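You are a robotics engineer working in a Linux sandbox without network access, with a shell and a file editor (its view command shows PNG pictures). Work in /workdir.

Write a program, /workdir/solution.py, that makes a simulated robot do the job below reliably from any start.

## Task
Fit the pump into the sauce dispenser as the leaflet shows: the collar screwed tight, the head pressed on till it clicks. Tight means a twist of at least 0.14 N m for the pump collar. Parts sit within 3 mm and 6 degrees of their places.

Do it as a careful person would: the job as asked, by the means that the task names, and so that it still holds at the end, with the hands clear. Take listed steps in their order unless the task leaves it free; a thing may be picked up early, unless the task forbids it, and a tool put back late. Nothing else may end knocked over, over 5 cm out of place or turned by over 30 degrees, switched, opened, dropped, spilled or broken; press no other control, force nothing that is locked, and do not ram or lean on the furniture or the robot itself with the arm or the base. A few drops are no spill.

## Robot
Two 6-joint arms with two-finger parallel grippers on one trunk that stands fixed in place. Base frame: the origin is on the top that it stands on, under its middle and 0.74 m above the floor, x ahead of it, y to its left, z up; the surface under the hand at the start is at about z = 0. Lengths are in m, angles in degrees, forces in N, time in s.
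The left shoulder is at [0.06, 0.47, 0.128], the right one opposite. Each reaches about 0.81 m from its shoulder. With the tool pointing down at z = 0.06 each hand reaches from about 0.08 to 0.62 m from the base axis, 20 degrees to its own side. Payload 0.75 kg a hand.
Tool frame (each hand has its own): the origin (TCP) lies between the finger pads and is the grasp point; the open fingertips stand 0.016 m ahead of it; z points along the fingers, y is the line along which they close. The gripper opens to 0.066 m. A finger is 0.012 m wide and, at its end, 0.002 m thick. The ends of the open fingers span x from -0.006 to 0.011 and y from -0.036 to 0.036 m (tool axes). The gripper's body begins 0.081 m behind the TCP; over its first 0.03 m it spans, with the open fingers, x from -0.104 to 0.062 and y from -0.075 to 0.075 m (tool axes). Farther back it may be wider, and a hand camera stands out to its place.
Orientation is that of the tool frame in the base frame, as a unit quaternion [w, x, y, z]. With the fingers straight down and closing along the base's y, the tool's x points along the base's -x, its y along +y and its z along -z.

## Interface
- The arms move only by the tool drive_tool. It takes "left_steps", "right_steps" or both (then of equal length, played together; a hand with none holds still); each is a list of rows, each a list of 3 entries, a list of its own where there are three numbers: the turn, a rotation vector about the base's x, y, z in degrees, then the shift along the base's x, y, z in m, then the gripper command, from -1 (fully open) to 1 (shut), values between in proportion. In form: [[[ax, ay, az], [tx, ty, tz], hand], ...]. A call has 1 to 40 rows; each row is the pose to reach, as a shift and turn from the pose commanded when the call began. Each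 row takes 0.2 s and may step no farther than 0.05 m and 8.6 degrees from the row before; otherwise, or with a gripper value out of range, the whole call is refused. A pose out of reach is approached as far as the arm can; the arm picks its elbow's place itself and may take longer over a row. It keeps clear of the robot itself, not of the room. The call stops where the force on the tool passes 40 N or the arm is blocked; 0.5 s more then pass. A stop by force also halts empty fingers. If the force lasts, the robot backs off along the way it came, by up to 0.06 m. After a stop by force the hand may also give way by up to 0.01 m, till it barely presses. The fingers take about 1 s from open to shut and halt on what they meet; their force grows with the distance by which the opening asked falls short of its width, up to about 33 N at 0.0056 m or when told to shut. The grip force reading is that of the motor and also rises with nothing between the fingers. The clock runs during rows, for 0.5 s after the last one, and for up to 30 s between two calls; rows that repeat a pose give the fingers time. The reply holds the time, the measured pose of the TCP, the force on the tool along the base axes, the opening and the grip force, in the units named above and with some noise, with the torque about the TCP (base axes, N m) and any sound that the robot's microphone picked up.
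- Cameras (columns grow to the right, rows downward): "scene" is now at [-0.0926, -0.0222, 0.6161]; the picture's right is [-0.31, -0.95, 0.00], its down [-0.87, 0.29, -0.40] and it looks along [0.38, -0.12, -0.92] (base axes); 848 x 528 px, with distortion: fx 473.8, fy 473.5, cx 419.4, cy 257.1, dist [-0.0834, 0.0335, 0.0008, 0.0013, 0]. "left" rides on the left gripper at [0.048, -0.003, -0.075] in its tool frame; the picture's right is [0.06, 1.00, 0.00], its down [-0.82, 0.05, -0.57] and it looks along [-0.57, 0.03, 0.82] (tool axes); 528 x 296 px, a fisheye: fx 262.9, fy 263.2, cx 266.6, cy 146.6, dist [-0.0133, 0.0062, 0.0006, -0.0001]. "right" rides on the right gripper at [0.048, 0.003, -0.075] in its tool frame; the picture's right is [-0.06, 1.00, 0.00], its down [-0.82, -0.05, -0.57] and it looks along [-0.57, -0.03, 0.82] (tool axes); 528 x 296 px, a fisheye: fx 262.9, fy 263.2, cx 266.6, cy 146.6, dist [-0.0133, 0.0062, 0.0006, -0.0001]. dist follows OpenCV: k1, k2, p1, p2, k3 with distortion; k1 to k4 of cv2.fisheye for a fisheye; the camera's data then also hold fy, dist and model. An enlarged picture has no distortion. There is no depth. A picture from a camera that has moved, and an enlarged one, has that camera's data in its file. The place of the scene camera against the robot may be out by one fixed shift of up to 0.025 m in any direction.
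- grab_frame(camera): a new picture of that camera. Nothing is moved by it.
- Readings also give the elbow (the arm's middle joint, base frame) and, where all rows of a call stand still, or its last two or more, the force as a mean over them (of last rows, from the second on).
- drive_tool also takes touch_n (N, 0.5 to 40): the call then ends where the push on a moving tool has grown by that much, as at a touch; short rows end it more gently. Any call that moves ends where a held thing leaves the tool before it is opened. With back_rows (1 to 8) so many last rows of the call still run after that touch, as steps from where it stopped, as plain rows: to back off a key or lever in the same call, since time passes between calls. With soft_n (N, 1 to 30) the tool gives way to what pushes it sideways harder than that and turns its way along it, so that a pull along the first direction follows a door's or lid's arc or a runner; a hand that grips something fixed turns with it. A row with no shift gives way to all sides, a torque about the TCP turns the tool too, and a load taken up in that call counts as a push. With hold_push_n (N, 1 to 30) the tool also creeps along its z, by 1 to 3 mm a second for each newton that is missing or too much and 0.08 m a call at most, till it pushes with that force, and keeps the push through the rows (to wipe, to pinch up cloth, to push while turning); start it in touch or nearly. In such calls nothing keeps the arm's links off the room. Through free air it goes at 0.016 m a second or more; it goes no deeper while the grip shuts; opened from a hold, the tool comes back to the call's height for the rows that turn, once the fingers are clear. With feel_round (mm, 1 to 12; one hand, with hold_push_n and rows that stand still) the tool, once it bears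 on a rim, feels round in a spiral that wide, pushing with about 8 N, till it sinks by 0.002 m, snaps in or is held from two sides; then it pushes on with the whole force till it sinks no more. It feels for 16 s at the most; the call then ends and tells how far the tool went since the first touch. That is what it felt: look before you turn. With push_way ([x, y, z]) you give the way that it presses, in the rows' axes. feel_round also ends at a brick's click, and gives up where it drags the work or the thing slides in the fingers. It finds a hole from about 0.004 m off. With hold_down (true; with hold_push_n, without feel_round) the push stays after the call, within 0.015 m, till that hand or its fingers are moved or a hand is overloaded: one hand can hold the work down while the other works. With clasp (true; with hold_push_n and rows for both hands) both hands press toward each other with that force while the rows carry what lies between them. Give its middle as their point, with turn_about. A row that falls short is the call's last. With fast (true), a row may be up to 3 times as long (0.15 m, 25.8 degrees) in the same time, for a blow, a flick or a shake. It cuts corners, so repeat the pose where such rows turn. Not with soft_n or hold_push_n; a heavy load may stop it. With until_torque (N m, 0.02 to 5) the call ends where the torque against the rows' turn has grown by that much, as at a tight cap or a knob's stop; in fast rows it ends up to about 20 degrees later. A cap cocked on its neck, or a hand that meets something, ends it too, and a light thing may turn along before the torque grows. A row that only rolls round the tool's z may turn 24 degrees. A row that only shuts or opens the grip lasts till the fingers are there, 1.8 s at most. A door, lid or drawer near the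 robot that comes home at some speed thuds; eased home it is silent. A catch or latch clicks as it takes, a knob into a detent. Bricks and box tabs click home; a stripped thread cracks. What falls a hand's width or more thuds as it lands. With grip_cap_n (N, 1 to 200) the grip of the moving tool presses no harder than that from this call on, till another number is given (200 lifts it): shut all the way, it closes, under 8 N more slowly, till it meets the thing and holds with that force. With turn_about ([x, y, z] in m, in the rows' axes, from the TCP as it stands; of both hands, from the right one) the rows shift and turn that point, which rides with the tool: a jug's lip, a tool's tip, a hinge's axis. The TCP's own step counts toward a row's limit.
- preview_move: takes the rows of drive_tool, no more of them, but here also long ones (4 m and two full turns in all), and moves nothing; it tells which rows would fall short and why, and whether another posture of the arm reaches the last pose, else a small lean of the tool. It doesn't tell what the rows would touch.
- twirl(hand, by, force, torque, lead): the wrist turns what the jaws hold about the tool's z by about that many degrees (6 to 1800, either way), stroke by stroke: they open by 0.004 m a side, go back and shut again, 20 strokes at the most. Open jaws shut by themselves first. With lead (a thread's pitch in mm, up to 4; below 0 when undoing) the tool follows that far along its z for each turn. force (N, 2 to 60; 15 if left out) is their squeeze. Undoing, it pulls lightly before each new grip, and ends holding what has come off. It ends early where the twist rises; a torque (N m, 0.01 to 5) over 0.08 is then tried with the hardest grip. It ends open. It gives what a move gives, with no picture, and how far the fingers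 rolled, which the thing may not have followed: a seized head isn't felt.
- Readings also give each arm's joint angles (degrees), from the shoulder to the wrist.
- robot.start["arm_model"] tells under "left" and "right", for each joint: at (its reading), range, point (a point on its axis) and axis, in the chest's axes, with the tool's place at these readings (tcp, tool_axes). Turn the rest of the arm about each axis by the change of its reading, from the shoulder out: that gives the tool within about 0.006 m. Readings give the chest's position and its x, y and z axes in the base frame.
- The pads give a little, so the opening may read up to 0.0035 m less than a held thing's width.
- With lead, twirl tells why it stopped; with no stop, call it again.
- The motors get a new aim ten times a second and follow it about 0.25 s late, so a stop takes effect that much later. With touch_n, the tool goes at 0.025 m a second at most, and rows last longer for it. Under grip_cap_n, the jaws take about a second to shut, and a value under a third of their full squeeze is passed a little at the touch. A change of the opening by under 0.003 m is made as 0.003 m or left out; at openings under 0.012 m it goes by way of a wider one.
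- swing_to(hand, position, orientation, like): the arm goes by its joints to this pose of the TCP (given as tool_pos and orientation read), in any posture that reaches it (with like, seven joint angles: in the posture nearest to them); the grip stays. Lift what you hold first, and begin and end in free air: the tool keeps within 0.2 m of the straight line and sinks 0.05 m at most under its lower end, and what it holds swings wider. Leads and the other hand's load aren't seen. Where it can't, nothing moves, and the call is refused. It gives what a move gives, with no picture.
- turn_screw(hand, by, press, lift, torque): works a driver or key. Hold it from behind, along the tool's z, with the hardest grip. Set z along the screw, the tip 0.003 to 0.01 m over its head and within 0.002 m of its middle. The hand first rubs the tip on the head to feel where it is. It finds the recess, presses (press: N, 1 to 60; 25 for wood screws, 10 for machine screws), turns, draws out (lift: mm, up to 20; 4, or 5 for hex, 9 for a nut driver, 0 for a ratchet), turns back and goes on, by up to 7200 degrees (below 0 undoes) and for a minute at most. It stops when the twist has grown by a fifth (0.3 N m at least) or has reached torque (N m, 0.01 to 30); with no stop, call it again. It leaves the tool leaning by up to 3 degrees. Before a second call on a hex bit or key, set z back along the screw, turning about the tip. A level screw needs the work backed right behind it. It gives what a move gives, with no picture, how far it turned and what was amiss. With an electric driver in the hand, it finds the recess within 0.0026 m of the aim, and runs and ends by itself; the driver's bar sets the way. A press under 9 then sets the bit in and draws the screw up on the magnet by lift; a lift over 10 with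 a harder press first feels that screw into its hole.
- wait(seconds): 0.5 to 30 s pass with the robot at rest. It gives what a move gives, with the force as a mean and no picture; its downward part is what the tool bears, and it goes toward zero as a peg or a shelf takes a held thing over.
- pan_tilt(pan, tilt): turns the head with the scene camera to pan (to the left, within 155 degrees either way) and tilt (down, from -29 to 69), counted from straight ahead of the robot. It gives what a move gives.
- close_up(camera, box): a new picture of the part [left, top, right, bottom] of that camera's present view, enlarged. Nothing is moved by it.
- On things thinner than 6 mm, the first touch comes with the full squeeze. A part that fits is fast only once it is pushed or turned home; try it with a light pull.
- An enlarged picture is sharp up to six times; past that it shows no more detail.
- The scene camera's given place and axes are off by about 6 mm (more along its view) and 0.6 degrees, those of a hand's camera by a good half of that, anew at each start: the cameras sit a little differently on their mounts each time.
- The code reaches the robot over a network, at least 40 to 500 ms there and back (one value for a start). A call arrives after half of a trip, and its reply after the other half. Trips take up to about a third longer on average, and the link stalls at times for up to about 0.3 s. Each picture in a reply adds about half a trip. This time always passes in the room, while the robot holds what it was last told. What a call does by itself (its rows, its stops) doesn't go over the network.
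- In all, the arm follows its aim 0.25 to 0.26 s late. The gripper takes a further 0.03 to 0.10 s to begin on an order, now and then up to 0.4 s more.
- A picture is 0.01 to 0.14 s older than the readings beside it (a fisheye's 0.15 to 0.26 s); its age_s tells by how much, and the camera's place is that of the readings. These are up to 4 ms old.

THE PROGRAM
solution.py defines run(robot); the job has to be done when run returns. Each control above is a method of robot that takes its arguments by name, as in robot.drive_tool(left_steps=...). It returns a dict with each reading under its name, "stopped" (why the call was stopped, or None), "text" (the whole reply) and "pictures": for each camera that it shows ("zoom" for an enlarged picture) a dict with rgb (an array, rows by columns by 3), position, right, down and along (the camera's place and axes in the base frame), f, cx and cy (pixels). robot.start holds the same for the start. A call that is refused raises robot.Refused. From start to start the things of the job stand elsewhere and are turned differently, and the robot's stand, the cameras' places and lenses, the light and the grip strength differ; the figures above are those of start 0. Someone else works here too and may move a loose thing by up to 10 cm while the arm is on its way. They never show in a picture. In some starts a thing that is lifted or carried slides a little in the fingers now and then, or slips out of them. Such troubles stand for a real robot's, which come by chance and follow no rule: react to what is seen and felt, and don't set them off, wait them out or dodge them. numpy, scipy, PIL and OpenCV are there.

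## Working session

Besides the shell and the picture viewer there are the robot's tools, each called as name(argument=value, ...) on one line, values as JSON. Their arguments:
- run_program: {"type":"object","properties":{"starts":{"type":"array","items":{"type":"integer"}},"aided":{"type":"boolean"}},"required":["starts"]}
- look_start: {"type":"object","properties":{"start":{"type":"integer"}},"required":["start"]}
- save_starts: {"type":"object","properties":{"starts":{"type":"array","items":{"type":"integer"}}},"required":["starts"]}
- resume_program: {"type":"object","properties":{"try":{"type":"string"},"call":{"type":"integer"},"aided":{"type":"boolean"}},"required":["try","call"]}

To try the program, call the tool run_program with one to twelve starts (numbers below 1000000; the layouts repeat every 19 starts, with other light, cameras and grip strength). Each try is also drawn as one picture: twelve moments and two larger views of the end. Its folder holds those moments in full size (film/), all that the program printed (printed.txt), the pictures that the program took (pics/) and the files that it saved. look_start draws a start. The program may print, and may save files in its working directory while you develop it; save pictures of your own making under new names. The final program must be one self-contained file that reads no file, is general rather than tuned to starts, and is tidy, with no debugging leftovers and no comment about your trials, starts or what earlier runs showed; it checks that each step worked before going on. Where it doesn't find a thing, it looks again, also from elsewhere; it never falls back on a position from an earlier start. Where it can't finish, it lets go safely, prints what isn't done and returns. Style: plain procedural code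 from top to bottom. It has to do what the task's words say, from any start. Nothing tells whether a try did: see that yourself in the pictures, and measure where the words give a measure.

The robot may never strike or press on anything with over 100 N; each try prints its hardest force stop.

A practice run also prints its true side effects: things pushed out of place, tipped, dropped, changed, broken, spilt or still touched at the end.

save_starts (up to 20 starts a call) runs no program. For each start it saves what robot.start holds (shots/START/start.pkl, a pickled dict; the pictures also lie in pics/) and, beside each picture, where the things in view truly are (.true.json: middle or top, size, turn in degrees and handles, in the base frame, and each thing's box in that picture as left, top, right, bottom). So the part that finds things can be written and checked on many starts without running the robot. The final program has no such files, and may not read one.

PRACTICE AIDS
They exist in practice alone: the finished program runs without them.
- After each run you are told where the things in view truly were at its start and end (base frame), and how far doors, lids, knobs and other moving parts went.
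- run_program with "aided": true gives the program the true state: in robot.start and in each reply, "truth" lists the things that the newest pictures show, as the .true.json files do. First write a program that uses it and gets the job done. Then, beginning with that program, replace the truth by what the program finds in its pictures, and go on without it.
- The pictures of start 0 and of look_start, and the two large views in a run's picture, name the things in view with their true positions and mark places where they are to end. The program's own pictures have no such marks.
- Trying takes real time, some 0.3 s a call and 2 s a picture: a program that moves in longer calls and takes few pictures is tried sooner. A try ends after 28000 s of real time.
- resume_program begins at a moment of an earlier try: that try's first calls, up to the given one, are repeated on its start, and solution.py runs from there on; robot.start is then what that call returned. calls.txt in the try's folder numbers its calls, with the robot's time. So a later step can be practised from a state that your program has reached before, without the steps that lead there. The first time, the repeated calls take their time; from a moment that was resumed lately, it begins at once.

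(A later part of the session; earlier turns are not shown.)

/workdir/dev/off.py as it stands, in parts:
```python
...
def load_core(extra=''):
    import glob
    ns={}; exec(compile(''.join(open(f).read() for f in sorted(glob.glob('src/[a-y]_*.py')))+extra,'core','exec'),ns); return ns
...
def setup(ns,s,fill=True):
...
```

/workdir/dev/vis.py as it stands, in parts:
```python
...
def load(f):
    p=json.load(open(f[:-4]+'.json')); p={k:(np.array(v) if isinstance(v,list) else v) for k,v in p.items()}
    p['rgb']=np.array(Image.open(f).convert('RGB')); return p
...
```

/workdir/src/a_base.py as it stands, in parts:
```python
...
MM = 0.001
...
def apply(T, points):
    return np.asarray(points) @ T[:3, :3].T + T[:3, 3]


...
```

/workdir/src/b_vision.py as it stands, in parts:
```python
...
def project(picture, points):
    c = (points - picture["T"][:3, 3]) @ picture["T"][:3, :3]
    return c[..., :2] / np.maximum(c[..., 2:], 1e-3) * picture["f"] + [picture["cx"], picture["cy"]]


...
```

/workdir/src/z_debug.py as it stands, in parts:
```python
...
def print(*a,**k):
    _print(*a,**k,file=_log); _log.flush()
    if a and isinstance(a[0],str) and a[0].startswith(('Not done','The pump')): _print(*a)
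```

View /workdir/pics/m.png

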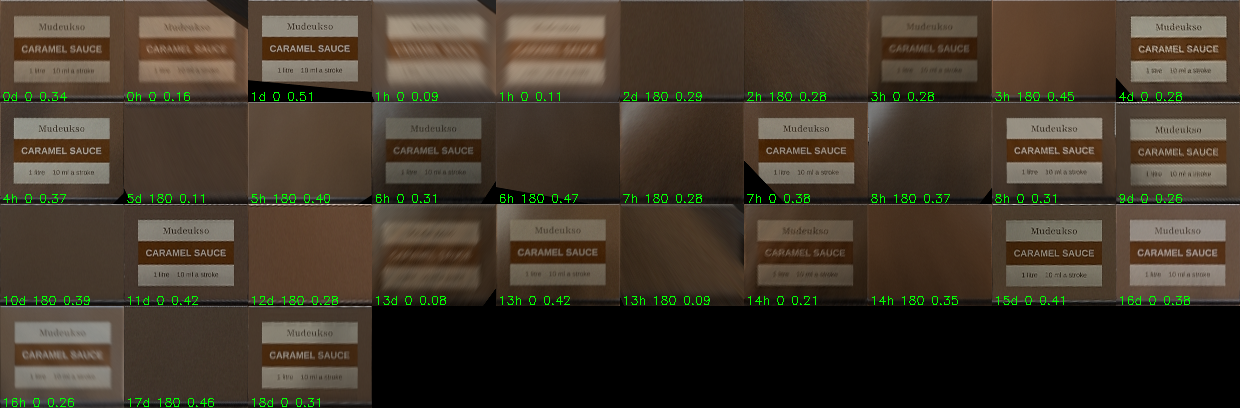

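```bash
cd /workdir; cat > dev/l2.py <<'EOF'
from dev.sp1 import *
for s,tag,f,c,p,U in pickle.load(open('dev/faces.pkl','rb')):
    pts=apply(U,np.array([[(x,-75,z) for x in range(-40,41,5) for z in zs] for zs in ((69,81),(45,61),(25,37))])*MM)
    v=np.log(cv2.remap(p['rgb'][...,2].astype(np.float32),project(p,pts).astype(np.float32),None,cv2.INTER_LINEAR)+8)
    m=np.median(v,1); print(s,tag[0],f,'%.2f'%c,'%.2f'%(min(m[0],m[2])-m[1]),end=' | ')
EOF
python3 -m dev.l2; python3 - <<'EOF'
from dev.off import *
ns=load_core()
print()
for s in range(19):
    P=setup(ns,s); print(s,{k[:4]:(np.round(v[:2,3],2).tolist(),round(ns['bearing'](v[:,0]))) for k,v in P.items() if k not in('spring','plunger')})
EOF
```

```text
0 d 0 0.34 1.41 | 0 h 0 0.16 0.94 | 1 d 0 0.51 2.07 | 1 h 0 0.09 0.44 | 1 h 0 0.11 0.56 | 2 d 180 0.29 -0.01 | 2 h 180 0.28 -0.05 | 3 h 0 0.28 1.28 | 3 h 180 0.45 -0.06 | 4 d 0 0.28 1.37 | 4 h 0 0.37 1.69 | 5 d 180 0.11 -0.00 | 5 h 180 0.40 -0.04 | 6 h 0 0.31 1.48 | 6 h 180 0.47 -0.07 | 7 h 180 0.28 -0.08 | 7 h 0 0.38 1.95 | 8 h 180 0.37 -0.09 | 8 h 0 0.31 1.69 | 9 d 0 0.26 1.35 | 10 d 180 0.39 -0.02 | 11 d 0 0.42 1.92 | 12 d 180 0.28 -0.02 | 13 d 0 0.08 0.47 | 13 h 0 0.42 1.82 | 13 h 180 0.09 -0.02 | 14 h 0 0.21 1.20 | 14 h 180 0.35 -0.08 | 15 d 0 0.41 1.71 | 16 d 0 0.38 1.43 | 16 h 0 0.26 1.06 | 17 d 180 0.46 -0.02 | 18 d 0 0.31 1.47 | 
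0 {'disp': ([0.2, -0.02], -114), 'barr': ([0.3, 0.14], -8), 'coll': ([0.17, -0.2], 84), 'head': ([0.1, -0.26], -94), 'leaf': ([0.47, 0.25], -80), 'bloc': ([0.14, 0.19], -64)}
1 {'disp': ([0.32, 0.01], -87), 'barr': ([0.39, 0.25], 174), 'coll': ([0.2, -0.37], 153), 'head': ([0.32, -0.1], -43), 'bloc': ([0.34, 0.19], -105), 'leaf': ([0.6, 0.18], -90)}
2 {'disp': ([0.16, -0.06], 52), 'barr': ([0.03, 0.11], 105), 'coll': ([0.34, -0.14], 126), 'head': ([0.09, -0.24], 74), 'leaf': ([0.42, 0.28], -98), 'bloc': ([0.24, 0.19], -92)}
3 {'disp': ([0.2, -0.08], 157), 'barr': ([0.3, 0.26], 175), 'coll': ([0.34, -0.26], 42), 'head': ([0.36, -0.36], -18), 'bloc': ([0.31, 0.14], -66), 'leaf': ([0.53, 0.18], -97)}
4 {'disp': ([0.32, -0.12], -54), 'barr': ([0.15, -0.05], -130), 'coll': ([0.16, -0.14], 80), 'head': ([0.32, -0.31], 90), 'bloc': ([0.29, 0.21], -84), 'leaf': ([0.52, 0.22], -90)}
5 {'disp': ([0.22, -0.08], 137), 'coll': ([0.04, -0.27], -178), 'head': ([-0.07, -0.13], -152), 'leaf': ([0.38, 0.28], -96), 'bloc': ([0.11, 0.14], -103)}
6 {'disp': ([0.15, -0.08], 164), 'barr': ([0.15, 0.11], 114), 'coll': ([0.24, -0.22], 71), 'head': ([0.05, -0.27], -139), 'leaf': ([0.39, 0.21], -89), 'bloc': ([0.07, 0.16], -91)}
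7 {'disp': ([0.37, 0.04], -7), 'barr': ([0.19, 0.45], -32), 'coll': ([0.54, -0.2], -54), 'head': ([0.3, -0.15], -119), 'bloc': ([0.3, 0.24], -93), 'leaf': ([0.58, 0.3], -84)}
8 {'disp': ([0.36, 0.02], 6), 'barr': ([0.38, 0.22], 52), 'coll': ([0.24, -0.17], -11), 'head': ([0.49, -0.18], 76), 'bloc': ([0.19, 0.15], -80), 'leaf': ([0.56, 0.19], -95)}
9 {'disp': ([0.16, -0.06], -82), 'barr': ([0.18, 0.06], 100), 'coll': ([0.31, 0.01], -15), 'head': ([0.21, -0.19], 92), 'leaf': ([0.48, 0.21], -84), 'bloc': ([0.23, 0.22], -96)}
10 {'disp': ([0.23, -0.02], 89), 'barr': ([0.1, 0.3], -109), 'coll': ([0.43, -0.1], 45), 'head': ([0.16, -0.18], -10), 'leaf': ([0.4, 0.34], -99), 'bloc': ([0.14, 0.2], -73)}
11 {'disp': ([0.24, 0.01], -85), 'barr': ([0.07, 0.16], -156), 'coll': ([0.38, -0.06], -116), 'head': ([0.22, -0.24], 102), 'bloc': ([0.28, 0.22], -101), 'leaf': ([0.47, 0.32], -96)}
12 {'disp': ([0.16, -0.08], 86), 'barr': ([0.06, 0.18], -16), 'coll': ([0.08, -0.33], -62), 'head': ([0.24, -0.21], -82), 'leaf': ([0.44, 0.18], -91), 'bloc': ([0.23, 0.12], -69)}
13 {'disp': ([0.4, -0.06], -170), 'barr': ([0.22, -0.02], -135), 'coll': ([0.53, -0.12], 170), 'head': ([0.27, -0.39], -56), 'bloc': ([0.35, 0.19], -68), 'leaf': ([0.58, 0.26], -91)}
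14 {'disp': ([0.35, -0.12], 165), 'barr': ([0.18, 0.09], 138), 'coll': ([0.16, -0.19], 34), 'head': ([0.45, -0.36], 154), 'bloc': ([0.42, 0.14], -70), 'leaf': ([0.66, 0.13], -90)}
15 {'disp': ([0.24, -0.03], -92), 'barr': ([0.21, 0.14], -131), 'coll': ([0.39, -0.12], -156), 'head': ([0.4, -0.32], -126), 'bloc': ([0.3, 0.16], -98), 'leaf': ([0.49, 0.2], -93)}
16 {'disp': ([0.23, -0.03], -122), 'barr': ([0.33, 0.26], 105), 'coll': ([0.33, -0.2], 166), 'head': ([0.16, -0.37], 140), 'bloc': ([0.25, 0.19], -87), 'leaf': ([0.52, 0.25], -81)}
17 {'disp': ([0.27, -0.05], 76), 'barr': ([0.26, 0.2], 154), 'coll': ([0.08, -0.14], -14), 'head': ([0.28, -0.24], -28), 'leaf': ([0.47, 0.26], -86), 'bloc': ([0.13, 0.17], -59)}
18 {'disp': ([0.18, 0.03], -92), 'barr': ([0.26, 0.35], 137), 'coll': ([0.2, -0.1], 88), 'head': ([0.41, -0.18], 21), 'leaf': ([0.48, 0.26], -95), 'bloc': ([0.3, 0.25], -99)}
```

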